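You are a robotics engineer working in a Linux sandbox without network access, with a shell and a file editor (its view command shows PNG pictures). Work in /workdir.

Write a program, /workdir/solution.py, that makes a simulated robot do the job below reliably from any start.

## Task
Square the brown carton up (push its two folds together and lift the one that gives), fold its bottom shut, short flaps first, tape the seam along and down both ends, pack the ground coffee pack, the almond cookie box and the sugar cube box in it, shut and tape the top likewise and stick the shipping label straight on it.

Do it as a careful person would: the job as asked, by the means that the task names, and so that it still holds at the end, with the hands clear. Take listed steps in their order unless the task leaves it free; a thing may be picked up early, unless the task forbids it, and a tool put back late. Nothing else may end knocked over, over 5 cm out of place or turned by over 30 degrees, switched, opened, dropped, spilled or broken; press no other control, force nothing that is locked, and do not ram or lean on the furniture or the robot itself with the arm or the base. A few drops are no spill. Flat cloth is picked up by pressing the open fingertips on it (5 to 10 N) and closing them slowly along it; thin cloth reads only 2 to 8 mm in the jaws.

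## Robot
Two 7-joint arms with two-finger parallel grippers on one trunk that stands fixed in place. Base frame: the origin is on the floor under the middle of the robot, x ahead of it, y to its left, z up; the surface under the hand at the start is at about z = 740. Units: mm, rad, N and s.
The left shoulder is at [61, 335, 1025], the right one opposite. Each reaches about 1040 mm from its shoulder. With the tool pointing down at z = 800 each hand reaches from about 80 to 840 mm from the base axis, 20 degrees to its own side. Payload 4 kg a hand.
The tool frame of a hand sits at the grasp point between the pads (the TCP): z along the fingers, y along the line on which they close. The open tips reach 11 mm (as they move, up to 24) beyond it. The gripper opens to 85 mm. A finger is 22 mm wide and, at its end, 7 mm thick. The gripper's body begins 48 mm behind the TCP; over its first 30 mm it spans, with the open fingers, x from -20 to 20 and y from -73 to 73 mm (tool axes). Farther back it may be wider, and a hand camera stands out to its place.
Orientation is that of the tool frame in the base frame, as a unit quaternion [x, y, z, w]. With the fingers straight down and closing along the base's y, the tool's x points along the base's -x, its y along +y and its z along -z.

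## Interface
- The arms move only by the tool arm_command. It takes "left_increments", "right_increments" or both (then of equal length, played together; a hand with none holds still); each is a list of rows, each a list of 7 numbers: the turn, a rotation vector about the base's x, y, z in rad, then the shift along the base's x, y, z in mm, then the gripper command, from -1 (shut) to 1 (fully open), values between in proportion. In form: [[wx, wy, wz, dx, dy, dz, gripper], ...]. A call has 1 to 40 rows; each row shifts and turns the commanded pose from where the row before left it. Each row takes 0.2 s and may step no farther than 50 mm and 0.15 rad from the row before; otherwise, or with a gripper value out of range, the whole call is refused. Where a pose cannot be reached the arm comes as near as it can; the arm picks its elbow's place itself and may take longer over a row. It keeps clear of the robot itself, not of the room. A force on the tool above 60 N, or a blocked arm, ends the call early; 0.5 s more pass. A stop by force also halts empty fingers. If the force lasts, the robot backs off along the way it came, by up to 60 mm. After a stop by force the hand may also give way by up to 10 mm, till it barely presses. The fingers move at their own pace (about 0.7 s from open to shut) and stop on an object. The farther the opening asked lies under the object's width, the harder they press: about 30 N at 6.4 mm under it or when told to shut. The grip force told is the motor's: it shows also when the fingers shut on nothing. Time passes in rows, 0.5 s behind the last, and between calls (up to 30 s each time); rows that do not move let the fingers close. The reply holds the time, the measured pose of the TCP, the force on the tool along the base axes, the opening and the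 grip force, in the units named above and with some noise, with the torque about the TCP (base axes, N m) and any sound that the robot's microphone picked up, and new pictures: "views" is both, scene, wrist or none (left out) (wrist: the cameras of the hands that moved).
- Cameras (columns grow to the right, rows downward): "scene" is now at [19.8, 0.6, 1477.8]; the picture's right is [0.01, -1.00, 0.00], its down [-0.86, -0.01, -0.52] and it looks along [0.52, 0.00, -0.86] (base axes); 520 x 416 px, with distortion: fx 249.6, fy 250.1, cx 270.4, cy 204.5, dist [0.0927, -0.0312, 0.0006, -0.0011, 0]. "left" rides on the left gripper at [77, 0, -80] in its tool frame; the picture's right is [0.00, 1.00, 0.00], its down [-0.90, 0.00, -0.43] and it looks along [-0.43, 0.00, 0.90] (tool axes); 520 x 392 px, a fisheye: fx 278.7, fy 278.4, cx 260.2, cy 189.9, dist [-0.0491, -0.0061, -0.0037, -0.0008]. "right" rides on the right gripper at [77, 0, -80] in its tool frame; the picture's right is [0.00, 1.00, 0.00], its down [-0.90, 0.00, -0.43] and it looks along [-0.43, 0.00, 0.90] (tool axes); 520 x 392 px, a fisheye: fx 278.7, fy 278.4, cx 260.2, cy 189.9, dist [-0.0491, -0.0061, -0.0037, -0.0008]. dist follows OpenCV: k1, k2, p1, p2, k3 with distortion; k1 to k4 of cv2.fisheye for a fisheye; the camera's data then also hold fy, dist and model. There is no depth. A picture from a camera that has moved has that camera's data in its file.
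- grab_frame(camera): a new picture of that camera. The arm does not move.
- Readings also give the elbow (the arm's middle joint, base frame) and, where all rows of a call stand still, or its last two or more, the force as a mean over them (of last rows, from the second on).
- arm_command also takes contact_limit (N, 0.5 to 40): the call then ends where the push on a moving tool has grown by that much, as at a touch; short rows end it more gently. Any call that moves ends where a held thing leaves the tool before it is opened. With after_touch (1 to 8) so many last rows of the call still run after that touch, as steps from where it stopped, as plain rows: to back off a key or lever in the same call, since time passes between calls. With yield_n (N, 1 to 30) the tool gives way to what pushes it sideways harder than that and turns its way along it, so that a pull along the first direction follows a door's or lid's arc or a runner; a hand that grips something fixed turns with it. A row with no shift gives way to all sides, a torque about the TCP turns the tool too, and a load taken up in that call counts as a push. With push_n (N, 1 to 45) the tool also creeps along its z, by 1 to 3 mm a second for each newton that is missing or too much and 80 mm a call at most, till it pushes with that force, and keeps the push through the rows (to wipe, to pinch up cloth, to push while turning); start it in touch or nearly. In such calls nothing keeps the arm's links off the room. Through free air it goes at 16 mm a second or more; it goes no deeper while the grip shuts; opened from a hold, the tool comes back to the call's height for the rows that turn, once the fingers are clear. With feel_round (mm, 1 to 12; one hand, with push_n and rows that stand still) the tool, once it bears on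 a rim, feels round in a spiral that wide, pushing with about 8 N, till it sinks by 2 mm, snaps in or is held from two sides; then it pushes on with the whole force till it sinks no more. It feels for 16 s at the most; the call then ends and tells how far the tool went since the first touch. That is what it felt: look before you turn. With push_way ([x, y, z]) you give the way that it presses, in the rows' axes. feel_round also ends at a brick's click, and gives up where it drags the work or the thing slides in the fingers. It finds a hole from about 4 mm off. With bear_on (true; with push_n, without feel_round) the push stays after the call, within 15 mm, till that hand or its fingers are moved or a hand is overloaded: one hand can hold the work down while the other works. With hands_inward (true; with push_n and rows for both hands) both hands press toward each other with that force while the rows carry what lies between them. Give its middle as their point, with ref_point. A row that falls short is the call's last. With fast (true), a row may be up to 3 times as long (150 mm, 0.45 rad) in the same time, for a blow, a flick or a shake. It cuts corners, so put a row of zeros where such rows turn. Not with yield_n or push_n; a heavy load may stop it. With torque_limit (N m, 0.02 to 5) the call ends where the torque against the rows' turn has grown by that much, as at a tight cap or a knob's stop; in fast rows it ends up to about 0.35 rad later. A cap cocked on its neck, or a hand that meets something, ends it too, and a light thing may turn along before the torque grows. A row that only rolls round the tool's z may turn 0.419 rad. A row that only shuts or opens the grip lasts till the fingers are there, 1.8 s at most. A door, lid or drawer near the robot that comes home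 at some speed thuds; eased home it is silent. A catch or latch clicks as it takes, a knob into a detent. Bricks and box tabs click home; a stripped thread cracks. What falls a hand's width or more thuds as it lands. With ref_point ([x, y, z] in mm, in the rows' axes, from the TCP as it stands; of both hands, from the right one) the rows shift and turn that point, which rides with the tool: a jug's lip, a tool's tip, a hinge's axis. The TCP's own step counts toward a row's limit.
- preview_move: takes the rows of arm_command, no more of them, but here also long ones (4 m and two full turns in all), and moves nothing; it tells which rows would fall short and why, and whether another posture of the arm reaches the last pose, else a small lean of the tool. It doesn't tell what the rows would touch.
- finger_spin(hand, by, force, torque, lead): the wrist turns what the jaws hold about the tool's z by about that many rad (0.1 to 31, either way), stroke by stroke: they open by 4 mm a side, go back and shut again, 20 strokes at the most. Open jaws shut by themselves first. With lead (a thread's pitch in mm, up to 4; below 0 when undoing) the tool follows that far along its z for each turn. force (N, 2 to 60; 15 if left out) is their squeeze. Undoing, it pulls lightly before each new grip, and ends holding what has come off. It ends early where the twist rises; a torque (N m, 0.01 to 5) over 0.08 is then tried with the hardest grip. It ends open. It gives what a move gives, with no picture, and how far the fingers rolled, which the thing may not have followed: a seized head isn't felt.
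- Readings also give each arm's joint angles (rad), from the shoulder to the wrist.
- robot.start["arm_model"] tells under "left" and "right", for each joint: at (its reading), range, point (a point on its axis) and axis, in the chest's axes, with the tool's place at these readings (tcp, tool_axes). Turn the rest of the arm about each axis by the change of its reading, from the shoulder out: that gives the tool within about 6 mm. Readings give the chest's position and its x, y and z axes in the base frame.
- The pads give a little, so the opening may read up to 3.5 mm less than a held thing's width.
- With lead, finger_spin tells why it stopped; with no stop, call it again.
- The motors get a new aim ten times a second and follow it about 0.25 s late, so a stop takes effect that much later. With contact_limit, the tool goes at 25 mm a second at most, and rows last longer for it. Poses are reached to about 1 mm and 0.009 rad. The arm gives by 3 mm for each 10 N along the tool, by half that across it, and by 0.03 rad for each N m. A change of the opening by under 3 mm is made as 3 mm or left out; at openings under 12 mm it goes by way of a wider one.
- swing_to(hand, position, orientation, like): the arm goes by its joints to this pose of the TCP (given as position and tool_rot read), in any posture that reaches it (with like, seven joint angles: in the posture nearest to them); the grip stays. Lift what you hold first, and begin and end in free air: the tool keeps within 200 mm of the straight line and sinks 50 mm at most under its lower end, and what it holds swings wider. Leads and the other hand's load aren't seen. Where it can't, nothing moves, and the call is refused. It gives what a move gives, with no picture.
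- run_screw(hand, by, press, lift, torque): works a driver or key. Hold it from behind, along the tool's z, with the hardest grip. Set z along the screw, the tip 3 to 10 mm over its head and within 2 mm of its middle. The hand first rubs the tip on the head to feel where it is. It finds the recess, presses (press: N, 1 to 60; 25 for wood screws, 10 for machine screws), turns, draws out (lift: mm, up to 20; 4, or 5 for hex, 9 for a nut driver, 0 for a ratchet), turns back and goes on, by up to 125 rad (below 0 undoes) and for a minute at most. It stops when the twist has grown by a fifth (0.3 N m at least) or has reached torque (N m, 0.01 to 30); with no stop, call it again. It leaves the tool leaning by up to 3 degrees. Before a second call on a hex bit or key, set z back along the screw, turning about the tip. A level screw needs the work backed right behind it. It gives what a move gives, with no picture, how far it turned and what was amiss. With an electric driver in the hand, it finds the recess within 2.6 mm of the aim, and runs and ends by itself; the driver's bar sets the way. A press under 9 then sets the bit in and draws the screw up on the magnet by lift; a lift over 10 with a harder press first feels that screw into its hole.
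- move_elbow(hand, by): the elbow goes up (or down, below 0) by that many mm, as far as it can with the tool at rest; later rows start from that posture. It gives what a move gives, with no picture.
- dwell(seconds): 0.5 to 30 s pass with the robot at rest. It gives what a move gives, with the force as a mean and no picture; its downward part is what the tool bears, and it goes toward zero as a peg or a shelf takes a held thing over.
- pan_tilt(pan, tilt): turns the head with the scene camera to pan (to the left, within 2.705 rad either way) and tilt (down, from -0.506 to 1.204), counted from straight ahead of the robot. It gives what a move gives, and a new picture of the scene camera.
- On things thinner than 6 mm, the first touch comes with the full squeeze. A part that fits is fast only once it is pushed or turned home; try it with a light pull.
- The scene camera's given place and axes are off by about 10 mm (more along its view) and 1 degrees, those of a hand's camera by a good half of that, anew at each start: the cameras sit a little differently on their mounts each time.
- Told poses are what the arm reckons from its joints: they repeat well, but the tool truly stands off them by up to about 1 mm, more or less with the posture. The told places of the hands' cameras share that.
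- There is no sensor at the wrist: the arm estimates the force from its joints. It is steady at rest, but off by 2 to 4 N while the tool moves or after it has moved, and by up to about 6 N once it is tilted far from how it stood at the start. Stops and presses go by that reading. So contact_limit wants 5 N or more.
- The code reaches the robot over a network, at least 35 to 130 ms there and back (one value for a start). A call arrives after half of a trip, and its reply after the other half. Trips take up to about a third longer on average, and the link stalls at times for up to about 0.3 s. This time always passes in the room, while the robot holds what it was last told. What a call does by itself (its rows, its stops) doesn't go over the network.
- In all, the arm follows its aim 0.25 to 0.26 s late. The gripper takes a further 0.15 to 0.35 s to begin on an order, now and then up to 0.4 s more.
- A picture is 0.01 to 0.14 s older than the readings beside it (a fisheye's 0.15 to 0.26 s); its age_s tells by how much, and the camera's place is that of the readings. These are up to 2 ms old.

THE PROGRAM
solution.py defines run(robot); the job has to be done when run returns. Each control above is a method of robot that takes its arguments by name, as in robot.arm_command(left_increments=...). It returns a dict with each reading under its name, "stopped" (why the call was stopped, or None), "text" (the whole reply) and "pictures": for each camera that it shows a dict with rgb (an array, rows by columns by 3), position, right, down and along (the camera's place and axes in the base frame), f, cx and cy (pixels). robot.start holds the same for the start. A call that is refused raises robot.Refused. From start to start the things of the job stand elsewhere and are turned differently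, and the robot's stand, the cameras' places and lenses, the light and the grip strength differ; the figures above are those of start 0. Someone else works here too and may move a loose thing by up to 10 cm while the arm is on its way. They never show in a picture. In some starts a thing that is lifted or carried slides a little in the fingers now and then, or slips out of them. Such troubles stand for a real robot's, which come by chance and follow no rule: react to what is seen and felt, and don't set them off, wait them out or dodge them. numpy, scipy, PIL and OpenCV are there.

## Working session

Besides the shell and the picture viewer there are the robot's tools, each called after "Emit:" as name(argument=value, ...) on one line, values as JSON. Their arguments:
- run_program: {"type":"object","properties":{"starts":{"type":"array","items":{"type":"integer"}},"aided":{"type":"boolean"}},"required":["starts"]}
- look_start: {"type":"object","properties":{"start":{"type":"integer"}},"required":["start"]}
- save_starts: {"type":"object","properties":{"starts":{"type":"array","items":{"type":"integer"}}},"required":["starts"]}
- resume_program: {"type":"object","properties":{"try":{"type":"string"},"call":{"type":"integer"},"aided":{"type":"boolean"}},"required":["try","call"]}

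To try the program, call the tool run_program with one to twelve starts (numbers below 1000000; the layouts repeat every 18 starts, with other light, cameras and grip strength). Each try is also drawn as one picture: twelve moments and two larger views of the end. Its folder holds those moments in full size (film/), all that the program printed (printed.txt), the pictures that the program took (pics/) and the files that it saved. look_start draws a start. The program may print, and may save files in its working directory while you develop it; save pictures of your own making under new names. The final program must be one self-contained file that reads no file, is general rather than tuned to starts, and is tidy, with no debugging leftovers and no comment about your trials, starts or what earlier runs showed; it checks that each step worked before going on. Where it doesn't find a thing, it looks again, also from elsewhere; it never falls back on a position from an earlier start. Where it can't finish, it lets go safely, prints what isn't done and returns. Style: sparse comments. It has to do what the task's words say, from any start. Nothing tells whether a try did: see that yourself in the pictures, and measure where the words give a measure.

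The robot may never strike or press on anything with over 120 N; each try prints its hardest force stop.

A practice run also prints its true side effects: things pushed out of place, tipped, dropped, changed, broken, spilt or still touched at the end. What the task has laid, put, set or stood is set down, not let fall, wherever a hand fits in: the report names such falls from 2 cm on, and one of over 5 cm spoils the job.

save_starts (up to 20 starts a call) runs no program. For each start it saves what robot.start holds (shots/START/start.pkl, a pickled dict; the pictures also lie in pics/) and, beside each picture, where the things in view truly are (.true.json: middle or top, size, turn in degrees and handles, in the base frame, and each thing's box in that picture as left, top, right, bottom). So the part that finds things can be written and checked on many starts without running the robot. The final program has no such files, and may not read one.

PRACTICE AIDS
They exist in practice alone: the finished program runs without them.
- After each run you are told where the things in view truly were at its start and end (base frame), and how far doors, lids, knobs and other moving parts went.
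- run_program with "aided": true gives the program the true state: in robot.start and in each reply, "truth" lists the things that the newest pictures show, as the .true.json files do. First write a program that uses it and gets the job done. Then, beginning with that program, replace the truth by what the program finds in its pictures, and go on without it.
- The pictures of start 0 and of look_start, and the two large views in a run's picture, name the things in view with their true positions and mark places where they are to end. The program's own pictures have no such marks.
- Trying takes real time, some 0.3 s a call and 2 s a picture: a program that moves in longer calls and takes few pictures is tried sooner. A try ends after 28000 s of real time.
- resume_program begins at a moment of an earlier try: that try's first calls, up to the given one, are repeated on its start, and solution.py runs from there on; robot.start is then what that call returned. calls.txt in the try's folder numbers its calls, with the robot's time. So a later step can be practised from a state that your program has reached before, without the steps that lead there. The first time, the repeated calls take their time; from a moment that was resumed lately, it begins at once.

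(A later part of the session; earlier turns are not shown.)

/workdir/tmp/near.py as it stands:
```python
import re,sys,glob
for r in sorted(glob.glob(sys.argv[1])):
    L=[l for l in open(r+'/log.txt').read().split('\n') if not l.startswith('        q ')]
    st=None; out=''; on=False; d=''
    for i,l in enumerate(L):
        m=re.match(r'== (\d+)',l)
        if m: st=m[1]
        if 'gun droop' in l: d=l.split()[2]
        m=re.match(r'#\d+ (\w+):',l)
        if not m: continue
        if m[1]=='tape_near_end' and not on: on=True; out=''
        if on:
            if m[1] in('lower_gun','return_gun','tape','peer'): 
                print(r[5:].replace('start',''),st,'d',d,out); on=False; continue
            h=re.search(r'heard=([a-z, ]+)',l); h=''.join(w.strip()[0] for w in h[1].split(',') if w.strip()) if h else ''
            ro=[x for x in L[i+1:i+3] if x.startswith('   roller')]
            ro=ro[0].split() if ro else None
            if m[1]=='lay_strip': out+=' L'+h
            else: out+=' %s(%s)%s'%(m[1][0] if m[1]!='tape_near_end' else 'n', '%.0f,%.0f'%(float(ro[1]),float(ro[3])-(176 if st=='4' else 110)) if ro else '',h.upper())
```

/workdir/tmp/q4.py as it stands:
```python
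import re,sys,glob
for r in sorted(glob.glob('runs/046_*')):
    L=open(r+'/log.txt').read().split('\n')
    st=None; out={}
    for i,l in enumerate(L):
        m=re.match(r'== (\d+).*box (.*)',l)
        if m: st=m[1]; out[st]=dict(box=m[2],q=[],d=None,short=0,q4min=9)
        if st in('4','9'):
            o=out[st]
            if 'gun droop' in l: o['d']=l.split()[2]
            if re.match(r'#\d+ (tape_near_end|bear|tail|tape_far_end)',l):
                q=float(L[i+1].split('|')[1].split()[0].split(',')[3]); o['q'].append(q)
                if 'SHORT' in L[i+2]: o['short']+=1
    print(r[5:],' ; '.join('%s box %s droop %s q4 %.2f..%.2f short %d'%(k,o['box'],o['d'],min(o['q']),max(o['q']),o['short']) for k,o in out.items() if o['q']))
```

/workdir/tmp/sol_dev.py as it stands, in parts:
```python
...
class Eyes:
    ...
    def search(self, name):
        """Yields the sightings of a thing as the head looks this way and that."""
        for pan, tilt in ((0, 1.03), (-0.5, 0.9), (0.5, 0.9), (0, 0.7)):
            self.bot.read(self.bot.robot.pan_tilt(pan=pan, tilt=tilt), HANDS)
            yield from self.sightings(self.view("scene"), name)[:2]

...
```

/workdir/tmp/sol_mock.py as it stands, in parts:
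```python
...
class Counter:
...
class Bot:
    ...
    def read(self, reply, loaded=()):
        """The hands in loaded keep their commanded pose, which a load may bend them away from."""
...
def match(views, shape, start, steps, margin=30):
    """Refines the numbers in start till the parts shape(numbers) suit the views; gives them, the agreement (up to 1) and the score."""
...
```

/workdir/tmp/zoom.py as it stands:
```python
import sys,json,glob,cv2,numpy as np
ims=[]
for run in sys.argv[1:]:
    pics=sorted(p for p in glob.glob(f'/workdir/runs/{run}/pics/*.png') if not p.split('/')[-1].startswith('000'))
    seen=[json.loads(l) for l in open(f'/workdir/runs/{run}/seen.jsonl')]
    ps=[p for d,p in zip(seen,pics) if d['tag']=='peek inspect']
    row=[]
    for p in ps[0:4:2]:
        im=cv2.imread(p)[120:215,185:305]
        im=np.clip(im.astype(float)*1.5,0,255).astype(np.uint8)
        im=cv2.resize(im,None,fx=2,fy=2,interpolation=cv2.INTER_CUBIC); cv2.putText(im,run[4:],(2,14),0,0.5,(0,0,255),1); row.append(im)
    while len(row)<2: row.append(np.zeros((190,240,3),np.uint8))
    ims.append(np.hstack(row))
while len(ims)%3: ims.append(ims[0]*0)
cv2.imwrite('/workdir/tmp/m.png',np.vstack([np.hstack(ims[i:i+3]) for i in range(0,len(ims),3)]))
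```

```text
truly, at the start (base frame, mm): brown carton middle [568.0, -253.0, 742.0], turned -89.0 degrees; ground coffee pack middle [437.0, -29.0, 760.0], turned 3.0 degrees; brown carton inside top [523.0, -254.0, 813.0], turned -89.0 degrees; almond cookie box middle [451.0, 82.0, 759.0], turned 110.0 degrees; sugar cube box middle [579.0, -66.0, 755.0], turned -154.0 degrees; shipping label middle [688.0, -61.0, 815.0], turned -90.0 degrees; brown carton left bottom flap middle [484.0, -225.0, 748.0], turned to 0.0 degrees (shut 90.0, open 0.0); brown carton front bottom flap middle [481.0, -255.0, 742.0], turned to 0.0 degrees (shut 90.0, open 0.0); brown carton back bottom flap middle [484.0, -395.0, 751.0], turned to 0.0 degrees (shut 90.0, open 0.0); brown carton left wall middle [567.0, -223.0, 748.0], turned to 2.0 degrees (shut 90.0, open 0.0); brown carton back wall middle [571.0, -393.0, 751.0], turned to 178.0 degrees (shut 90.0, open 0.0); brown carton left top flap middle [649.0, -221.0, 748.0], turned to 0.0 degrees (shut 90.0, open 0.0); brown carton front top flap middle [654.0, -251.0, 742.0], turned to 0.0 degrees (shut 90.0, open 0.0); brown carton back top flap middle [657.0, -391.0, 751.0], turned to 0.0 degrees (shut 90.0, open 0.0); label feeder middle [718.0, -61.0, 777.0], turned -90.0 degrees; red tape gun middle [511.0, -591.0, 769.0], turned 1.0 degrees
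truly, at the end (base frame, mm): brown carton middle [457.0, -123.0, 792.0], turned 18.0 degrees; shipping label middle [473.0, -154.0, 845.0], turned -71.0 degrees; red tape gun middle [510.0, -592.0, 769.0], turned 1.0 degrees; brown carton back top flap middle [496.0, -224.0, 843.0], turned to 90.0 degrees (shut 90.0, open 0.0); brown carton back wall middle [507.0, -258.0, 792.0], turned to 92.6 degrees (shut 90.0, open 0.0); brown carton left top flap middle [418.0, -209.0, 839.0], turned to 89.9 degrees (shut 90.0, open 0.0); brown carton left wall middle [385.0, -221.0, 792.0], turned to 87.4 degrees (shut 90.0, open 0.0); brown carton front top flap middle [468.0, -157.0, 843.0], turned to 90.2 degrees (shut 90.0, open 0.0); brown carton right top flap middle [545.0, -172.0, 839.0], turned to 89.9 degrees (shut 90.0, open 0.0); red napkin middle [702.0, 221.0, 748.0], its own corners [[672.0, 348.0, 741.0], [741.0, 166.0, 754.0], [719.0, 268.0, 755.0], [830.0, 215.0, 749.0]], 36% lying open; carton leaflet middle [824.0, -424.0, 873.0], turned -88.0 degrees
truly, parts that move: brown carton left bottom flap turns from 90 (shut) to 0 (open) degrees: 0 at the start, 0 to 110.6 on the way, 89.7 at the end; brown carton front bottom flap turns from 90 (shut) to 0 (open) degrees: 0 at the start, -33.4 to 90.3 on the way, 90 at the end; brown carton back bottom flap turns from 90 (shut) to 0 (open) degrees: 0 at the start, -46.8 to 90.3 on the way, 90 at the end; brown carton left wall turns from 90 (shut) to 0 (open) degrees: 2 at the start, 2 to 128.5 on the way, 87.4 at the end; brown carton back wall turns from 90 (shut) to 0 (open) degrees: 178 at the start, 51.5 to 178 on the way, 92.6 at the end; brown carton left top flap turns from 90 (shut) to 0 (open)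 degrees: 0 at the start, 0 to 106.3 on the way, 89.9 at the end; brown carton front top flap turns from 90 (shut) to 0 (open) degrees: 0 at the start, -73.8 to 90.3 on the way, 90.2 at the end; brown carton back top flap turns from 90 (shut) to 0 (open) degrees: 0 at the start, -79.5 to 90.3 on the way, 90 at the end

start 247: the program ran to its end; ended at 110 s after 50 calls; force stops 0; side effects: none; picture: runs/047_start247/film.png
truly, at the start (base frame, mm): ground coffee pack middle [378.0, 87.0, 760.0], turned 165.0 degrees; brown carton inside top [521.0, -63.0, 813.0], turned -119.0 degrees; almond cookie box middle [497.0, 227.0, 759.0], turned -81.0 degrees; sugar cube box middle [352.0, 195.0, 755.0], turned 153.0 degrees; shipping label middle [628.0, 152.0, 815.0], turned -128.0 degrees; brown carton back wall middle [492.0, -207.0, 751.0], turned to 178.0 degrees (shut 90.0, open 0.0); brown carton back top flap middle [567.0, -249.0, 751.0], turned to 0.0 degrees (shut 90.0, open 0.0); brown carton back bottom flap middle [416.0, -165.0, 751.0], turned to 0.0 degrees (shut 90.0, open 0.0); label feeder middle [652.0, 134.0, 777.0], turned -128.0 degrees; brown carton left wall middle [575.0, -59.0, 748.0], turned to 2.0 degrees (shut 90.0, open 0.0); brown carton front top flap middle [635.0, -127.0, 742.0], turned to 0.0 degrees (shut 90.0, open 0.0); brown carton front bottom flap middle [485.0, -43.0, 742.0], turned to 0.0 degrees (shut 90.0, open 0.0); brown carton left top flap middle [647.0, -99.0, 748.0], turned to 0.0 degrees (shut 90.0, open 0.0); brown carton left bottom flap middle [503.0, -19.0, 748.0], turned to 0.0 degrees (shut 90.0, open 0.0); red napkin middle [653.0, 371.0, 748.0], its own corners [[622.0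, 498.0, 741.0], [691.0, 316.0, 754.0], [669.0, 418.0, 755.0], [780.0, 365.0, 749.0]], 36% lying open; red tape gun middle [497.0, -451.0, 769.0], turned 13.0 degrees
truly, at the end (base frame, mm): brown carton middle [599.0, -20.0, 842.0], turned -120.0 degrees; ground coffee pack middle [378.0, 87.0, 760.0], turned 165.0 degrees; brown carton inside top [524.0, -59.0, 852.0], turned -120.0 degrees; almond cookie box middle [497.0, 227.0, 759.0], turned -81.0 degrees; sugar cube box middle [352.0, 195.0, 755.0], turned 153.0 degrees; shipping label middle [628.0, 152.0, 815.0], turned -128.0 degrees; red tape gun middle [497.0, -451.0, 769.0], turned 13.0 degrees; red napkin middle [653.0, 371.0, 748.0], its own corners [[622.0, 498.0, 741.0], [691.0, 316.0, 754.0], [669.0, 418.0, 755.0], [780.0, 365.0, 749.0]], 36% lying open; brown carton back top flap middle [601.0, -188.0, 843.0], turned to -0.0 degrees (shut 90.0, open 0.0); brown carton back wall middle [527.0, -144.0, 843.0], turned to 97.5 degrees (shut 90.0, open 0.0); brown carton front bottom flap middle [524.0, 23.0, 842.0], turned to 0.0 degrees (shut 90.0, open 0.0); label feeder middle [652.0, 134.0, 777.0], turned -128.0 degrees; brown carton left bottom flap middle [498.0, -30.0, 944.0], turned to 0.0 degrees (shut 90.0, open 0.0); brown carton left top flap middle [640.0, -112.0, 944.0], turned to 0.0 degrees (shut 90.0, open 0.0)
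truly, parts that move: brown carton back wall turns from 90 (shut) to 0 (open) degrees: 178 at the start, 51 to 178 on the way, 97.5 at the end; brown carton back top flap turns from 90 (shut) to 0 (open) degrees: 0 at the start, 0 to 0 on the way, -0 at the end; brown carton back bottom flap turns from 90 (shut) to 0 (open) degrees: 0 at the start, 0 to 0 on the way, -0 at the end; brown carton left wall turns from 90 (shut) to 0 (open) degrees: 2 at the start, 2 to 129.1 on the way, 82.5 at the end; brown carton front top flap turns from 90 (shut) to 0 (open) degrees: 0 at the start, 0 to 0.1 on the way, 0.1 at the end; brown carton front bottom flap turns from 90 (shut) to 0 (open) degrees: 0 at the start, 0 to 0 on the way, 0 at the end; brown carton left top flap turns from 90 (shut) to 0 (open) degrees: 0 at the start, 0 to 0 on the way, 0 at the end; brown carton left bottom flap turns from 90 (shut) to 0 (open) degrees: 0 at the start, 0 to 0 on the way, 0 at the end
Stopped: a pose is out of reach. Not done: standing it bottom up, folding the bottom, taping the bottom, turning the carton over, opening the top, packing, folding the top, taping the top, labelling.

start 248: the program ran to its end; ended at 711 s after 368 calls; force stops 0; side effects: none; picture: runs/047_start248/film.png
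truly, at the start (base frame, mm): brown carton middle [429.0, -135.0, 742.0], turned -72.0 degrees; ground coffee pack middle [381.0, 84.0, 760.0], turned 1.0 degrees; brown carton inside top [387.0, -149.0, 813.0], turned -72.0 degrees; almond cookie box middle [442.0, 238.0, 759.0], turned -100.0 degrees; sugar cube box middle [512.0, 117.0, 755.0], turned 173.0 degrees; shipping label middle [668.0, 101.0, 815.0], turned -93.0 degrees; brown carton back wall middle [473.0, -268.0, 751.0], turned to 178.0 degrees (shut 90.0, open 0.0); brown carton back top flap middle [555.0, -241.0, 751.0], turned to 0.0 degrees (shut 90.0, open 0.0); brown carton back bottom flap middle [391.0, -295.0, 751.0], turned to 0.0 degrees (shut 90.0, open 0.0); label feeder middle [698.0, 99.0, 777.0], turned -93.0 degrees; brown carton front top flap middle [511.0, -108.0, 742.0], turned to 0.0 degrees (shut 90.0, open 0.0); brown carton left wall middle [420.0, -107.0, 748.0], turned to 2.0 degrees (shut 90.0, open 0.0); brown carton left top flap middle [498.0, -81.0, 748.0], turned to 0.0 degrees (shut 90.0, open 0.0); brown carton front bottom flap middle [347.0, -162.0, 742.0], turned to 0.0 degrees (shut 90.0, open 0.0); brown carton left bottom flap middle [341.0, -133.0, 748.0], turned to 0.0 degrees (shut 90.0, open 0.0); red tape gun middle [515.0, -456.0, 769.0], turned 1.0 degrees
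truly, at the end (base frame, mm): brown carton middle [462.0, -140.0, 792.0], turned 18.0 degrees; shipping label middle [479.0, -171.0, 845.0], turned -71.0 degrees; red tape gun middle [513.0, -458.0, 769.0], turned 1.0 degrees; brown carton back top flap middle [501.0, -241.0, 843.0], turned to 90.0 degrees (shut 90.0, open 0.0); brown carton left top flap middle [423.0, -226.0, 839.0], turned to 89.9 degrees (shut 90.0, open 0.0); brown carton back wall middle [512.0, -275.0, 792.0], turned to 92.6 degrees (shut 90.0, open 0.0); red napkin middle [652.0, 371.0, 747.0], its own corners [[622.0, 498.0, 741.0], [691.0, 316.0, 754.0], [669.0, 418.0, 755.0], [780.0, 365.0, 749.0]], 36% lying open; brown carton left wall middle [390.0, -239.0, 792.0], turned to 87.4 degrees (shut 90.0, open 0.0); brown carton front top flap middle [473.0, -174.0, 843.0], turned to 90.2 degrees (shut 90.0, open 0.0); brown carton right top flap middle [550.0, -188.0, 839.0], turned to 89.9 degrees (shut 90.0, open 0.0); brown carton right wall middle [584.0, -176.0, 792.0], turned to 87.4 degrees (shut 90.0, open 0.0)
truly, parts that move: brown carton back wall turns from 90 (shut) to 0 (open) degrees: 178 at the start, 50.7 to 178 on the way, 92.6 at the end; brown carton back top flap turns from 90 (shut) to 0 (open) degrees: 0 at the start, -79.1 to 90.3 on the way, 90 at the end; brown carton back bottom flap turns from 90 (shut) to 0 (open) degrees: 0 at the start, -27.6 to 90.3 on the way, 90 at the end; brown carton front top flap turns from 90 (shut) to 0 (open) degrees: 0 at the start, -73 to 90.4 on the way, 90.2 at the end; brown carton left wall turns from 90 (shut) to 0 (open) degrees: 2 at the start, 2 to 129.3 on the way, 87.4 at the end; brown carton left top flap turns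 from 90 (shut) to 0 (open) degrees: 0 at the start, 0 to 108.2 on the way, 89.9 at the end; brown carton front bottom flap turns from 90 (shut) to 0 (open) degrees: 0 at the start, -50.1 to 90.3 on the way, 90 at the end; brown carton left bottom flap turns from 90 (shut) to 0 (open) degrees: 0 at the start, 0 to 114.2 on the way, 89.7 at the end

start 249: the program ran to its end; ended at 749 s after 379 calls; force stops 0; side effects: none; picture: runs/047_start249/film.png
truly, at the start (base frame, mm): brown carton middle [429.0, -149.0, 742.0], turned -76.0 degrees; ground coffee pack middle [433.0, 22.0, 760.0], turned -11.0 degrees; brown carton inside top [386.0, -160.0, 813.0], turned -76.0 degrees; almond cookie box middle [487.0, 151.0, 759.0], turned -131.0 degrees; sugar cube box middle [725.0, -33.0, 755.0], turned -152.0 degrees; shipping label middle [697.0, 102.0, 815.0], turned -77.0 degrees; brown carton back wall middle [462.0, -285.0, 751.0], turned to 178.0 degrees (shut 90.0, open 0.0); brown carton back top flap middle [546.0, -265.0, 751.0], turned to 0.0 degrees (shut 90.0, open 0.0); brown carton back bottom flap middle [378.0, -305.0, 751.0], turned to 0.0 degrees (shut 90.0, open 0.0); brown carton front top flap middle [513.0, -129.0, 742.0], turned to 0.0 degrees (shut 90.0, open 0.0); brown carton left wall middle [422.0, -120.0, 748.0], turned to 2.0 degrees (shut 90.0, open 0.0); brown carton left top flap middle [502.0, -100.0, 748.0], turned to 0.0 degrees (shut 90.0, open 0.0); label feeder middle [726.0, 109.0, 777.0], turned -77.0 degrees; brown carton front bottom flap middle [345.0, -169.0, 742.0], turned to 0.0 degrees (shut 90.0, open 0.0); brown carton left bottom flap middle [342.0, -139.0, 748.0], turned to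 0.0 degrees (shut 90.0, open 0.0); red tape gun middle [514.0, -463.0, 769.0], turned 6.0 degrees
truly, at the end (base frame, mm): brown carton middle [480.0, -145.0, 792.0], turned 6.0 degrees; shipping label middle [488.0, -180.0, 845.0], turned -84.0 degrees; red tape gun middle [511.0, -486.0, 769.0], turned 8.0 degrees; brown carton back top flap middle [497.0, -252.0, 843.0], turned to 90.0 degrees (shut 90.0, open 0.0); brown carton back wall middle [500.0, -288.0, 792.0], turned to 92.5 degrees (shut 90.0, open 0.0); brown carton left top flap middle [424.0, -222.0, 839.0], turned to 89.9 degrees (shut 90.0, open 0.0); brown carton right top flap middle [556.0, -211.0, 839.0], turned to 89.9 degrees (shut 90.0, open 0.0); brown carton left wall middle [389.0, -227.0, 792.0], turned to 87.5 degrees (shut 90.0, open 0.0); brown carton front top flap middle [484.0, -181.0, 843.0], turned to 90.2 degrees (shut 90.0, open 0.0); red napkin middle [703.0, 321.0, 748.0], its own corners [[672.0, 448.0, 741.0], [741.0, 266.0, 754.0], [719.0, 368.0, 755.0], [830.0, 315.0, 749.0]], 36% lying open; brown carton right wall middle [591.0, -206.0, 792.0], turned to 87.5 degrees (shut 90.0, open 0.0)
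truly, parts that move: brown carton back wall turns from 90 (shut) to 0 (open) degrees: 178 at the start, 51.2 to 178 on the way, 92.5 at the end; brown carton back top flap turns from 90 (shut) to 0 (open) degrees: 0 at the start, -78.9 to 90.3 on the way, 90 at the end; brown carton back bottom flap turns from 90 (shut) to 0 (open) degrees: 0 at the start, -40.2 to 90.3 on the way, 90 at the end; brown carton front top flap turns from 90 (shut) to 0 (open) degrees: 0 at the start, -73.9 to 90.3 on the way, 90.2 at the end; brown carton left wall turns from 90 (shut) to 0 (open) degrees: 2 at the start, 2 to 128.8 on the way, 87.5 at the end; brown carton left top flap turns from 90 (shut) to 0 (open) degrees: 0 at the start, 0 to 106.6 on the way, 89.9 at the end; brown carton front bottom flap turns from 90 (shut) to 0 (open) degrees: 0 at the start, -40 to 90.3 on the way, 90 at the end; brown carton left bottom flap turns from 90 (shut) to 0 (open) degrees: 0 at the start, 0 to 112.2 on the way, 89.7 at the end

start 250: the program ran to its end; ended at 725 s after 370 calls; force stops 0; side effects: none; picture: runs/047_start250/film.png
truly, at the start (base frame, mm): brown carton middle [450.0, -195.0, 742.0], turned -90.0 degrees; ground coffee pack middle [385.0, -15.0, 760.0], turned 2.0 degrees; brown carton inside top [405.0, -195.0, 813.0], turned -90.0 degrees; almond cookie box middle [519.0, -40.0, 759.0], turned 159.0 degrees; sugar cube box middle [519.0, 96.0, 755.0], turned 44.0 degrees; shipping label middle [625.0, 25.0, 815.0], turned -90.0 degrees; brown carton back top flap middle [536.0, -335.0, 751.0], turned to 0.0 degrees (shut 90.0, open 0.0); brown carton back wall middle [450.0, -335.0, 751.0], turned to 178.0 degrees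 (shut 90.0, open 0.0); label feeder middle [655.0, 25.0, 777.0], turned -90.0 degrees; brown carton back bottom flap middle [364.0, -335.0, 751.0], turned to 0.0 degrees (shut 90.0, open 0.0); red tape gun middle [494.0, -568.0, 769.0], turned 5.0 degrees; brown carton front top flap middle [536.0, -195.0, 742.0], turned to 0.0 degrees (shut 90.0, open 0.0); brown carton left wall middle [450.0, -165.0, 748.0], turned to 2.0 degrees (shut 90.0, open 0.0); brown carton left top flap middle [532.0, -165.0, 748.0], turned to 0.0 degrees (shut 90.0, open 0.0); brown carton left bottom flap middle [368.0, -165.0, 748.0], turned to 0.0 degrees (shut 90.0, open 0.0); brown carton front bottom flap middle [364.0, -195.0, 742.0], turned to 0.0 degrees (shut 90.0, open 0.0)
truly, at the end (base frame, mm): brown carton middle [492.0, -160.0, 792.0], turned 15.0 degrees; shipping label middle [504.0, -193.0, 845.0], turned -75.0 degrees; red tape gun middle [495.0, -573.0, 769.0], turned 5.0 degrees; brown carton back top flap middle [525.0, -263.0, 843.0], turned to 90.0 degrees (shut 90.0, open 0.0); brown carton left top flap middle [448.0, -244.0, 839.0], turned to 89.9 degrees (shut 90.0, open 0.0); brown carton back wall middle [534.0, -298.0, 792.0], turned to 92.3 degrees (shut 90.0, open 0.0); brown carton left wall middle [414.0, -255.0, 792.0], turned to 87.7 degrees (shut 90.0, open 0.0); brown carton front top flap middle [501.0, -195.0, 843.0], turned to 90.2 degrees (shut 90.0, open 0.0); brown carton right top flap middle [577.0, -214.0, 839.0], turned to 89.9 degrees (shut 90.0, open 0.0); red napkin middle [653.0, 271.0, 748.0], its own corners [[622.0, 398.0, 741.0], [691.0, 216.0, 754.0], [669.0, 318.0, 755.0], [780.0, 265.0, 749.0]], 36% lying open; brown carton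 right wall middle [611.0, -203.0, 792.0], turned to 87.7 degrees (shut 90.0, open 0.0)
truly, parts that move: brown carton back top flap turns from 90 (shut) to 0 (open) degrees: 0 at the start, -79.2 to 90.3 on the way, 90 at the end; brown carton back wall turns from 90 (shut) to 0 (open) degrees: 178 at the start, 51.7 to 178 on the way, 92.3 at the end; brown carton back bottom flap turns from 90 (shut) to 0 (open) degrees: 0 at the start, -45.9 to 90.3 on the way, 90 at the end; brown carton front top flap turns from 90 (shut) to 0 (open) degrees: 0 at the start, -73 to 90.3 on the way, 90.2 at the end; brown carton left wall turns from 90 (shut) to 0 (open) degrees: 2 at the start, 2 to 128.3 on the way, 87.7 at the end; brown carton left top flap turns from 90 (shut) to 0 (open) degrees: 0 at the start, 0 to 106.8 on the way, 89.9 at the end; brown carton left bottom flap turns from 90 (shut) to 0 (open) degrees: 0 at the start, 0 to 110.3 on the way, 89.7 at the end; brown carton front bottom flap turns from 90 (shut) to 0 (open) degrees: 0 at the start, -34.6 to 90.3 on the way, 90 at the end

start 251: the program ran to its end; ended at 753 s after 370 calls; force stops 0; side effects: none; picture: runs/047_start251/film.png
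truly, at the start (base frame, mm): brown carton middle [429.0, -206.0, 742.0], turned -78.0 degrees; ground coffee pack middle [367.0, -19.0, 760.0], turned 30.0 degrees; brown carton inside top [386.0, -215.0, 813.0], turned -78.0 degrees; almond cookie box middle [366.0, 93.0, 759.0], turned -13.0 degrees; sugar cube box middle [514.0, 24.0, 755.0], turned -113.0 degrees; shipping label middle [653.0, 36.0, 815.0], turned -88.0 degrees; brown carton back wall middle [458.0, -343.0, 751.0], turned to 178.0 degrees (shut 90.0, open 0.0); brown carton back top flap middle [542.0, -325.0, 751.0], turned to 0.0 degrees (shut 90.0, open 0.0); brown carton back bottom flap middle [373.0, -360.0, 751.0], turned to 0.0 degrees (shut 90.0, open 0.0); red tape gun middle [532.0, -533.0, 769.0], turned 13.0 degrees; brown carton front top flap middle [514.0, -188.0, 742.0], turned to 0.0 degrees (shut 90.0, open 0.0); brown carton left wall middle [423.0, -176.0, 748.0], turned to 2.0 degrees (shut 90.0, open 0.0); brown carton left top flap middle [504.0, -159.0, 748.0], turned to 0.0 degrees (shut 90.0, open 0.0); brown carton front bottom flap middle [345.0, -223.0, 742.0], turned to 0.0 degrees (shut 90.0, open 0.0); brown carton left bottom flap middle [343.0, -193.0, 748.0], turned to 0.0 degrees (shut 90.0, open 0.0); label feeder middle [683.0, 37.0, 777.0], turned -88.0 degrees
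truly, at the end (base frame, mm): brown carton middle [487.0, -186.0, 792.0], turned 15.0 degrees; shipping label middle [500.0, -221.0, 845.0], turned -75.0 degrees; brown carton back top flap middle [520.0, -289.0, 843.0], turned to 89.9 degrees (shut 90.0, open 0.0); red tape gun middle [536.0, -538.0, 769.0], turned 13.0 degrees; brown carton left top flap middle [444.0, -270.0, 839.0], turned to 89.9 degrees (shut 90.0, open 0.0); brown carton back wall middle [529.0, -324.0, 792.0], turned to 92.6 degrees (shut 90.0, open 0.0); brown carton left wall middle [410.0, -281.0, 792.0], turned to 87.4 degrees (shut 90.0, open 0.0); brown carton front top flap middle [496.0, -221.0, 843.0], turned to 90.2 degrees (shut 90.0, open 0.0); brown carton right top flap middle [573.0, -240.0, 839.0], turned to 89.9 degrees (shut 90.0, open 0.0); red napkin middle [652.0, 271.0, 748.0], its own corners [[622.0, 398.0, 741.0], [691.0, 216.0, 754.0], [669.0, 318.0, 755.0], [780.0, 265.0, 749.0]], 36% lying open; brown carton right wall middle [607.0, -229.0, 792.0], turned to 87.4 degrees (shut 90.0, open 0.0)
truly, parts that move: brown carton back wall turns from 90 (shut) to 0 (open) degrees: 178 at the start, 51.4 to 178 on the way, 92.6 at the end; brown carton back top flap turns from 90 (shut) to 0 (open) degrees: 0 at the start, -75.8 to 90.1 on the way, 89.9 at the end; brown carton back bottom flap turns from 90 (shut) to 0 (open) degrees: 0 at the start, -39 to 90.3 on the way, 90 at the end; brown carton front top flap turns from 90 (shut) to 0 (open) degrees: 0 at the start, -80.3 to 90.3 on the way, 90.2 at the end; brown carton left wall turns from 90 (shut) to 0 (open) degrees: 2 at the start, 2 to 128.6 on the way, 87.4 at the end; brown carton left top flap turns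 from 90 (shut) to 0 (open) degrees: 0 at the start, 0 to 108.1 on the way, 89.9 at the end; brown carton front bottom flap turns from 90 (shut) to 0 (open) degrees: 0 at the start, -41 to 90.3 on the way, 90 at the end; brown carton left bottom flap turns from 90 (shut) to 0 (open) degrees: 0 at the start, 0 to 115.4 on the way, 89.7 at the end
```

```bash
cd /workdir; grep -v "^        q \|^   T " runs/047_start247/log.txt | awk '/^== 1/{f=1} f' | cut -c1-210 | grep -v "open_folds\|open_tube" | head -70; python3 tmp/near.py 'runs/047_*' | cut -c1-150
```

```text
== 1 squaring the carton  call 21 t=39 
   try 560 -84 -119 cost 18 ease 0.26
#22 take_folds:1557 t=48 |l 618,20,850 F0,1,0 w50 |r 429,-314,851 F1,-2,1 w50
   found flat carton 560 -85 -119.0 q 0.92 ERR 0.6 -0.1 -0.0
#25 take_folds:1560 t=54 |l 618,19,826 F-0,-0,-1 w50 |r 431,-318,828 F2,-2,0 w50
#26 take_folds:1561 t=57 |l 617,18,763 F-0,-1,-0 w50 |r 430,-318,765 F0,-1,-0 w50
#27 take_folds:1562 t=58 |l 614,11,764 F0,-0,-2 w50 |r 435,-310,765 F1,-2,1 w50 STOP row 5 (left hand): touch
   give 8.8
#40 square:1602 t=94 |l 430,180,1000 F1,-1,-1 w85 |r 527,-74,1089 F-1,-1,1 w85
   mount right [ 0.42 -4.45 -3.63  0.    0.   -0.46] [0.03 0.09]
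   carton q 0.92 moved -0.1 8.4 -1.5 [-1.] ERR -1.7 -0.4 -0.6
== 2 standing it bottom up  call 41 t=94 box 561 -82 -30.5
   try 490 -210 18 cost 1 ease 0.34
#42 carry:1639 t=100 |l 631,37,957 F1,-2,-1 w60 |r 491,-201,955 F2,-2,1 w60
#43 carry:1640 t=103 |l 630,37,916 F1,-0,-2 w60 |r 492,-200,895 F0,-1,1 w60
   SHORT left hand : row 2 (row 2: joint 4, 6 at its end (1 is at the shoulder); short by 21.0 mm and 0.0 rad)
FAILED a pose is out of reach | run:2093 stand:1667 carry:1640 both:511 play:503
#47 let_go:2074 t=104 |l 620,37,1090 F0,-1,-3 w60 |r 492,-200,896 F1,-1,1 w60
#48 let_go:2074 t=106 |l 620,38,1090 F0,-2,-2 w60 |r 492,-201,1091 F3,-2,1 w60
#49 let_go:2077 t=109 |l 450,382,1061 F2,-1,-2 w85 |r 450,-501,1061 F-0,-2,1 w85
047_221 4 d 36.9  n(-118,-7) b(-116,-10) b(-116,-10)R t(-115,-48)R n(-113,-46) n(-114,-46)S L L L
047_221 9 d 36.4  n(-120,-7) b(-118,-10) t(-117,-47) t(-123,-8) b(-122,-7) b(-118,-7) b(-117,-8) b(-117,-8) b(-117,-10)R t(-115,-47)R n(-115,-46) n(-1
047_232 4 d 34.9  n(-118,-4) b(-114,-9) b(-113,-10) b(-112,-11) b(-111,-11)R t(-109,-46)R n(-108,-44) n(-109,-45)S L L L
047_232 9 d 41.9  n(-118,-6) b(-114,-7) b(-113,-9)R t(-112,-47)R n(-112,-46) n(-114,-46)S L L L
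047_233 4 d 37.9  n(-119,-9) b(-116,-10) b(-113,-9) b(-113,-9) b(-111,-10) b(-111,-10)R t(-109,-46)R n(-108,-44) n(-109,-44)S L L L
047_233 9 d 37.3  n(-118,-4) b(-114,-9) b(-111,-10) b(-110,-10) b(-109,-11) b(-108,-11)R t(-107,-46)R n(-106,-45)S L L L
047_240 4 d 36.6  n(-120,-7) b(-116,-8) b(-115,-8) b(-113,-8) b(-111,-9) b(-110,-9) t(-109,-47) t(-115,-8) b(-115,-8) b(-112,-9) b(-110,-8) b(-109,-9)
047_240 9 d 35.5  n(-118,-5) b(-114,-9) b(-112,-9) b(-111,-10) b(-110,-11) b(-110,-11)R t(-108,-46)R n(-107,-45)S L L L
047_244 4 d 35.2  n(-118,-5) b(-114,-10) b(-113,-10) b(-112,-11) b(-111,-11) b(-110,-12) t(-109,-45)R n(-108,-44) n(-109,-44)S L L L
047_244 9 d 35.0  n(-121,-10) b(-116,-9) b(-115,-9) b(-115,-9) t(-114,-46) t(-118,-6) b(-119,-6) b(-116,-6) b(-113,-5) b(-113,-7)R t(-110,-47)R n(-109
047_245 4 d 35.6  n(-118,-5) b(-115,-10) b(-114,-11) b(-112,-11) b(-111,-11)R t(-110,-47)R n(-109,-46) n(-110,-46)S L L L
047_245 9 d 39.3  n(-119,-5) b(-116,-10) b(-115,-10) b(-115,-11) t(-114,-47)RR n(-112,-46) n(-114,-46)S L L L
047_246 4 d 36.0  n(-117,-6) b(-114,-10) b(-113,-10) b(-110,-11) b(-110,-11) b(-109,-11)R t(-107,-47)R n(-106,-46) n(-108,-46)S L L L
047_246 9 d 36.4  n(-117,-6) b(-114,-9) b(-112,-10) b(-110,-10)R t(-109,-47)R n(-109,-46) n(-110,-46)S L L L
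047_248 4 d 35.9  n(-119,-8) b(-114,-7) b(-113,-8) b(-111,-8)R t(-110,-47)R n(-109,-46) n(-110,-46)S L L L
047_248 9 d 36.0  n(-120,-7) b(-115,-7) b(-114,-9)R t(-113,-46)R n(-112,-45) n(-113,-45)S L L L
047_249 4 d -0.8  n(-117,-7) b(-116,-11) b(-116,-10)R t(-115,-46)R n(-114,-46) n(-115,-46)S L L L
047_249 9 d -0.6  n(-120,-7)R b(-116,-8) b(-115,-9)R t(-115,-46)R n(-115,-46) n(-116,-46)S L L L
047_250 4 d 36.8  n(-118,-4) b(-114,-10) b(-113,-10) b(-111,-11)R t(-110,-46)R n(-109,-45) n(-110,-45)S L L L
047_250 9 d 37.6  n(-117,-6) b(-114,-9) b(-112,-10) b(-111,-10)R t(-110,-45)R n(-108,-45)S L L L
047_251 4 d 36.7  n(-119,-5) b(-117,-10) b(-117,-11) t(-116,-46)R n(-114,-45) n(-114,-45)S L L L
047_251 9 d 34.4  n(-118,-7) b(-117,-10) b(-116,-11) b(-115,-12)R t(-114,-46)R n(-114,-45) n(-115,-44)S L L L
```

```bash
cd /workdir; for r in runs/046_* runs/047_*; do echo -n "${r#runs/} "; grep -A1 "fetch_gun" $r/log.txt | grep "^        q" | sed -e 's/.* g\([0-9]*\)$/\1/' | sort -n | tail -1 | tr '\n' ' '; grep "gun droop" $r/log.txt | awk '{printf "%s ", $3}'; echo; done; grep -h "   try" runs/04[467]_*/log.txt | wc -l
```

```text
046_start221 34 4.5 8.9 8.5 7.0 35.3 35.8 
046_start223 37 0.1 0.3 -0.5 0.2 0.6 0.2 
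046_start232 21 37.9 37.6 37.6 
046_start233 20 37.1 36.8 36.7 37.1 36.4 37.0 38.0 37.7 37.6 
046_start235 36 0.1 0.1 -0.7 -0.4 -0.8 -0.9 
046_start237 35 -0.3 -0.6 -1.6 -0.4 -0.4 -0.8 
046_start238 42 3.0 4.4 4.1 2.8 4.2 4.4 
046_start239 38 0.1 0.4 -0.3 1.4 3.5 3.5 
046_start240 21 35.3 34.9 35.0 39.3 39.1 39.1 
046_start241 43 -0.4 -0.6 -0.7 -0.5 4.2 4.1 -0.2 
046_start242 43 0.3 0.3 0.1 0.7 0.4 0.6 
046_start243 39 1.7 1.7 1.5 4.1 5.0 5.0 
047_start221 34 5.9 36.6 36.9 4.7 36.4 36.4 
047_start232 21 35.3 34.9 34.9 39.9 42.4 41.9 
047_start233 20 38.4 37.6 37.9 37.2 36.9 37.3 
047_start240 21 36.2 36.5 36.6 35.9 35.5 35.5 
047_start244 24 35.4 35.4 35.2 35.7 35.7 35.0 
047_start245 24 36.2 36.0 35.6 39.5 39.3 39.3 
047_start246 23 36.4 36.2 36.0 36.8 36.7 36.4 
047_start247 
047_start248 26 36.4 36.3 35.9 36.4 36.3 36.0 
047_start249 38 -0.2 -0.4 -0.8 -0.2 -0.5 -0.6 
047_start250 23 37.3 37.1 36.8 37.6 37.5 37.6 
047_start251 29 37.0 36.8 36.7 35.1 35.0 34.4 
231
```

```bash
cd /workdir; python3 tmp/zoom.py $(ls runs | grep ^047_ | grep -v 247); sed -i "s#runs/046_\*#runs/047_*#" tmp/q4.py; python3 tmp/q4.py; python3 tmp/near.py 'runs/047_*' | grep "t(.*t(" | cut -c1-400; grep -c "FAILED" runs/047_*/log.txt | tr '\n' ' '
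```

```text
047_start221 4 box 522 -191 12.1 droop 36.9 q4 0.69..2.47 short 0 ; 9 box 522 -200 14.3 droop 36.4 q4 0.67..2.47 short 0
047_start232 4 box 508 -230 11.2 droop 34.9 q4 0.94..2.46 short 0 ; 9 box 512 -207 13.4 droop 41.9 q4 1.10..2.48 short 0
047_start233 4 box 486 -213 15.0 droop 37.9 q4 0.99..2.45 short 0 ; 9 box 495 -212 13.4 droop 37.3 q4 1.15..2.46 short 0
047_start240 4 box 510 -217 11.7 droop 36.6 q4 0.95..2.48 short 0 ; 9 box 519 -211 15.3 droop 35.5 q4 0.98..2.44 short 0
047_start244 4 box 486 -207 16.2 droop 35.2 q4 0.96..2.44 short 0 ; 9 box 470 -149 26.7 droop 35.0 q4 1.04..2.40 short 0
047_start245 4 box 484 -212 15.9 droop 35.6 q4 0.97..2.43 short 0 ; 9 box 496 -226 16.0 droop 39.3 q4 1.09..2.46 short 0
047_start246 4 box 488 -213 15.4 droop 36.0 q4 0.96..2.44 short 0 ; 9 box 483 -192 17.6 droop 36.4 q4 1.14..2.48 short 0
047_start247 
047_start248 4 box 481 -218 15.3 droop 35.9 q4 0.99..2.43 short 0 ; 9 box 487 -209 17.8 droop 36.0 q4 1.08..2.44 short 0
047_start249 4 box 485 -214 15.4 droop -0.8 q4 0.73..2.10 short 0 ; 9 box 487 -218 16.7 droop -0.6 q4 0.73..2.05 short 0
047_start250 4 box 508 -228 11.5 droop 36.8 q4 0.93..2.48 short 0 ; 9 box 514 -230 14.7 droop 37.6 q4 0.99..2.43 short 0
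047_start251 4 box 486 -219 16.4 droop 36.7 q4 0.94..2.41 short 0 ; 9 box 509 -257 14.5 droop 34.4 q4 0.96..2.34 short 0
047_221 9 d 36.4  n(-120,-7) b(-118,-10) t(-117,-47) t(-123,-8) b(-122,-7) b(-118,-7) b(-117,-8) b(-117,-8) b(-117,-10)R t(-115,-47)R n(-115,-46) n(-116,-46)S L L L
047_240 4 d 36.6  n(-120,-7) b(-116,-8) b(-115,-8) b(-113,-8) b(-111,-9) b(-110,-9) t(-109,-47) t(-115,-8) b(-115,-8) b(-112,-9) b(-110,-8) b(-109,-9) b(-108,-10) t(-106,-46)R n(-105,-45) n(-106,-46)S L L L
047_244 9 d 35.0  n(-121,-10) b(-116,-9) b(-115,-9) b(-115,-9) t(-114,-46) t(-118,-6) b(-119,-6) b(-116,-6) b(-113,-5) b(-113,-7)R t(-110,-47)R n(-109,-46) n(-110,-46)S L L L
runs/047_start221/log.txt:0 runs/047_start232/log.txt:0 runs/047_start233/log.txt:0 runs/047_start240/log.txt:0 runs/047_start244/log.txt:0 runs/047_start245/log.txt:0 runs/047_start246/log.txt:0 runs/047_start247/log.txt:1 runs/047_start248/log.txt:0 runs/047_start249/log.txt:0 runs/047_start250/log.txt:0 runs/047_start251/log.txt:0 
```

View /workdir/tmp/m.png

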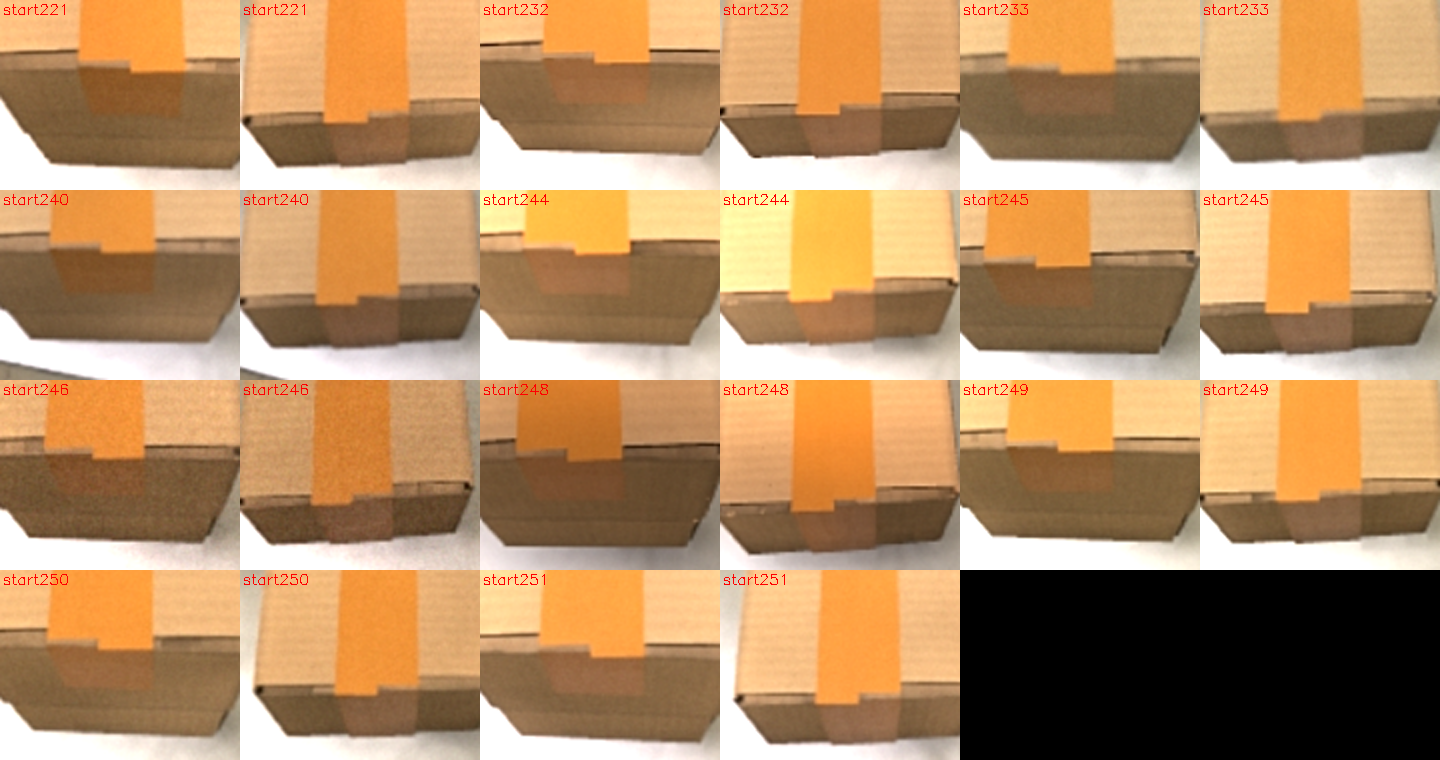

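```bash
cd /workdir; cat > tmp/stretch.py <<'E'
import re,glob,collections,sys
D=collections.defaultdict(list); S=collections.Counter()
for r in sorted(glob.glob(sys.argv[1])):
    L=open(r+'/log.txt').read().split('\n'); st=None
    for i,l in enumerate(L):
        m=re.match(r'== (\d+)',l)
        if m: st=m[1]
        m=re.match(r'#\d+ (\w+):',l)
        if not m or not L[i+1].startswith('        q'): continue
        qs=[[float(x) for x in re.search(r'(-?\d\.\d+,){6}-?\d\.\d+',p)[0].split(',')] for p in L[i+1].split('|')]
        for h,q in zip('LR',qs):
            if q[3]<0.36: D[(st,m[1],h)].append((q[3],r[5:].replace('_start','/')))
        if i+2<len(L) and 'SHORT' in L[i+2] and m[1]!='tape': 
            d=re.search(r'joint ([\d, ]+) at its end.*?short by ([\d.]+) mm and ([\d.]+)',L[i+2])
            print(r[5:],st,m[1],L[i+2].split()[1],d.groups() if d else L[i+2][:150])
for k,v in sorted(D.items()): print(k,len(v),sorted(set(v))[:3])
E
python3 tmp/stretch.py 'runs/04[467]_*' | uniq | grep -v "046_start233\|044_start221" | cut -c1-170
```

```text
047_start246 7 pick right ('6', '22.0', '0.0')
047_start247 2 carry left ('4, 6', '21.0', '0.0')
('2', 'carry', 'L') 4 [(0.04, '047/247'), (0.17, '047/247'), (0.26, '044/229')]
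('3', 'hold_seam', 'L') 6 [(0.32, '046/232'), (0.33, '046/232'), (0.33, '047/250')]
('4', 'bear', 'L') 15 [(0.32, '046/232'), (0.33, '047/250'), (0.34, '047/232')]
('4', 'fetch_gun', 'L') 15 [(0.32, '046/232'), (0.33, '046/232'), (0.33, '047/250')]
('4', 'lay_strip', 'L') 3 [(0.32, '046/232'), (0.33, '047/250'), (0.34, '047/232')]
('4', 'tail', 'L') 3 [(0.32, '046/232'), (0.33, '047/250'), (0.34, '047/232')]
('4', 'tape', 'R') 5 [(0.06, '046/243'), (0.1, '046/243'), (0.22, '046/239')]
('4', 'tape_far_end', 'L') 12 [(0.32, '046/232'), (0.33, '047/250'), (0.34, '047/232')]
('7', 'put_down', 'L') 6 [(0.25, '046/239'), (0.31, '046/240'), (0.32, '046/239')]
('8', 'hold_seam', 'L') 2 [(0.25, '047/251'), (0.27, '047/251')]
('9', 'bear', 'L') 5 [(0.27, '047/251')]
('9', 'fetch_gun', 'L') 5 [(0.27, '047/251')]
('9', 'lay_strip', 'L') 1 [(0.24, '047/251')]
('9', 'tail', 'L') 1 [(0.27, '047/251')]
('9', 'tape', 'R') 1 [(0.02, '046/243')]
('9', 'tape_far_end', 'L') 4 [(0.24, '047/251'), (0.27, '047/251')]
```

```bash
cd /workdir; grep -v "^   T " runs/047_start246/log.txt | awk '/^== 7/{f=1} /^== 8/{f=0} f' | grep -B14 -A16 "SHORT right" | cut -c1-190
```

```text
        q -0.98,0.81,-1.76,1.55,0.80,1.71,-0.71 e217,587,1319 g0 | 0.59,0.98,-0.92,1.19,0.80,1.74,-1.46 e352,-142,1263 g14
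   found sugar cube box 382 -17 -69.8 q 0.89 ERR 2.0 -2.8 0.2
#259 drag:1908 t=528 |l 449,380,1060 F1,-0,1 w85 |r 382,-7,810 F0,-2,0 w0
        q -0.98,0.81,-1.76,1.55,0.80,1.71,-0.71 e216,587,1319 g0 | 0.51,1.05,-0.87,1.42,0.87,1.50,-1.55 e380,-159,1238 g14
#260 drag:1909 t=530 |l 449,380,1060 F1,-0,1 w85 |r 383,-7,793 F0,-1,2 w0 STOP row 6 (right hand): touch
        q -0.98,0.81,-1.76,1.55,0.80,1.71,-0.71 e217,587,1319 g0 | 0.52,1.07,-0.85,1.43,0.88,1.46,-1.56 e383,-155,1230 g14
#261 drag:1910 t=532 |l 449,380,1060 F1,1,1 w85 |r 408,37,793 F-2,-2,7 w0
        q -0.98,0.81,-1.76,1.55,0.80,1.71,-0.71 e216,587,1319 g0 | 0.60,1.14,-0.82,1.20,0.88,1.55,-1.46 e378,-121,1205 g13
#262 drag:1912 t=534 |l 449,380,1060 F1,1,0 w85 |r 407,79,906 F-1,-2,-0 w0
        q -0.98,0.81,-1.76,1.55,0.80,1.71,-0.71 e216,587,1319 g0 | 0.70,1.07,-0.87,0.91,0.83,1.82,-1.36 e345,-101,1232 g13
   found sugar cube box 408 27 110.2 q 0.86 ERR 0.8 -3.1 0.2
   posture right -1.00 -> 0.38 [-1.2   0.7  -1.5   1.45  0.7   1.62 -0.24]
#264 pick:1928 t=538 |l 449,380,1060 F1,1,0 w85 |r 401,70,1068 F-1,-1,-0 w0
        q -0.98,0.81,-1.76,1.55,0.80,1.71,-0.71 e216,587,1319 g0 | 1.10,0.85,0.38,0.58,0.00,2.06,-0.80 e211,-49,1299 g13
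   SHORT right hand : row 4 (row 4: joint 6 at its end (1 is at the shoulder); short by 22.0 mm and 0.0 rad)
#265 pick:1928 t=545 |l 450,380,1060 F2,-1,0 w85 |r 450,-500,1090 F0,-1,1 w0
        q -0.98,0.81,-1.76,1.55,0.80,1.71,-0.71 e216,587,1319 g0 | -1.19,0.63,-1.45,1.38,0.63,1.65,-0.17 e141,-560,1368 g13
#266 pick:1928 t=546 |l 450,380,1060 F1,1,-0 w85 |r 450,-500,1060 F-0,-2,-0 w85
        q -0.98,0.81,-1.76,1.55,0.80,1.71,-0.71 e216,587,1319 g0 | -1.18,0.65,-1.42,1.45,0.64,1.58,-0.19 e145,-566,1363 g0
#267 pick:1929 t=550 |l 407,27,853 F-0,-0,3 w73 |r 450,-500,1060 F-0,-1,0 w85
        q -0.11,1.13,-1.51,1.87,1.25,1.24,-0.51 e435,383,1209 g0 | -1.18,0.65,-1.42,1.45,0.64,1.58,-0.19 e145,-566,1363 g0
   found sugar cube box 405 24 110.4 q 0.77 ERR -0.7 -0.2 0.4
#269 pick:1932 t=552 |l 405,25,803 F1,0,1 w73 |r 450,-500,1060 F-0,-1,0 w85
        q -0.08,1.20,-1.42,1.92,1.36,1.17,-0.58 e448,373,1182 g0 | -1.18,0.65,-1.42,1.45,0.64,1.58,-0.19 e144,-566,1363 g0
#270 pick:1933 t=554 |l 405,25,768 F0,-1,2 w73 |r 450,-500,1060 F-0,-1,0 w85
        q -0.07,1.26,-1.36,1.93,1.44,1.13,-0.61 e457,368,1160 g0 | -1.18,0.65,-1.42,1.45,0.64,1.58,-0.19 e145,-566,1363 g0
#271 pick:1933 t=556 |l 405,24,768 F0,-1,2 w55 |r 450,-500,1060 F-0,-1,0 w85
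        q -0.07,1.26,-1.36,1.93,1.44,1.13,-0.61 e457,368,1160 g18 | -1.18,0.65,-1.42,1.45,0.64,1.58,-0.19 e145,-566,1363 g0
#272 pick:1935 t=558 |l 406,25,983 F0,-0,-1 w55 |r 450,-500,1060 F-0,-1,0 w85
        q -0.13,0.96,-1.69,1.67,1.02,1.46,-0.37 e397,387,1270 g18 | -1.18,0.65,-1.42,1.45,0.64,1.58,-0.19 e145,-566,1363 g0
#273 put_down:1943 t=560 |l 511,-178,973 F0,1,-2 w55 |r 450,-500,1060 F-0,-1,1 w85
```

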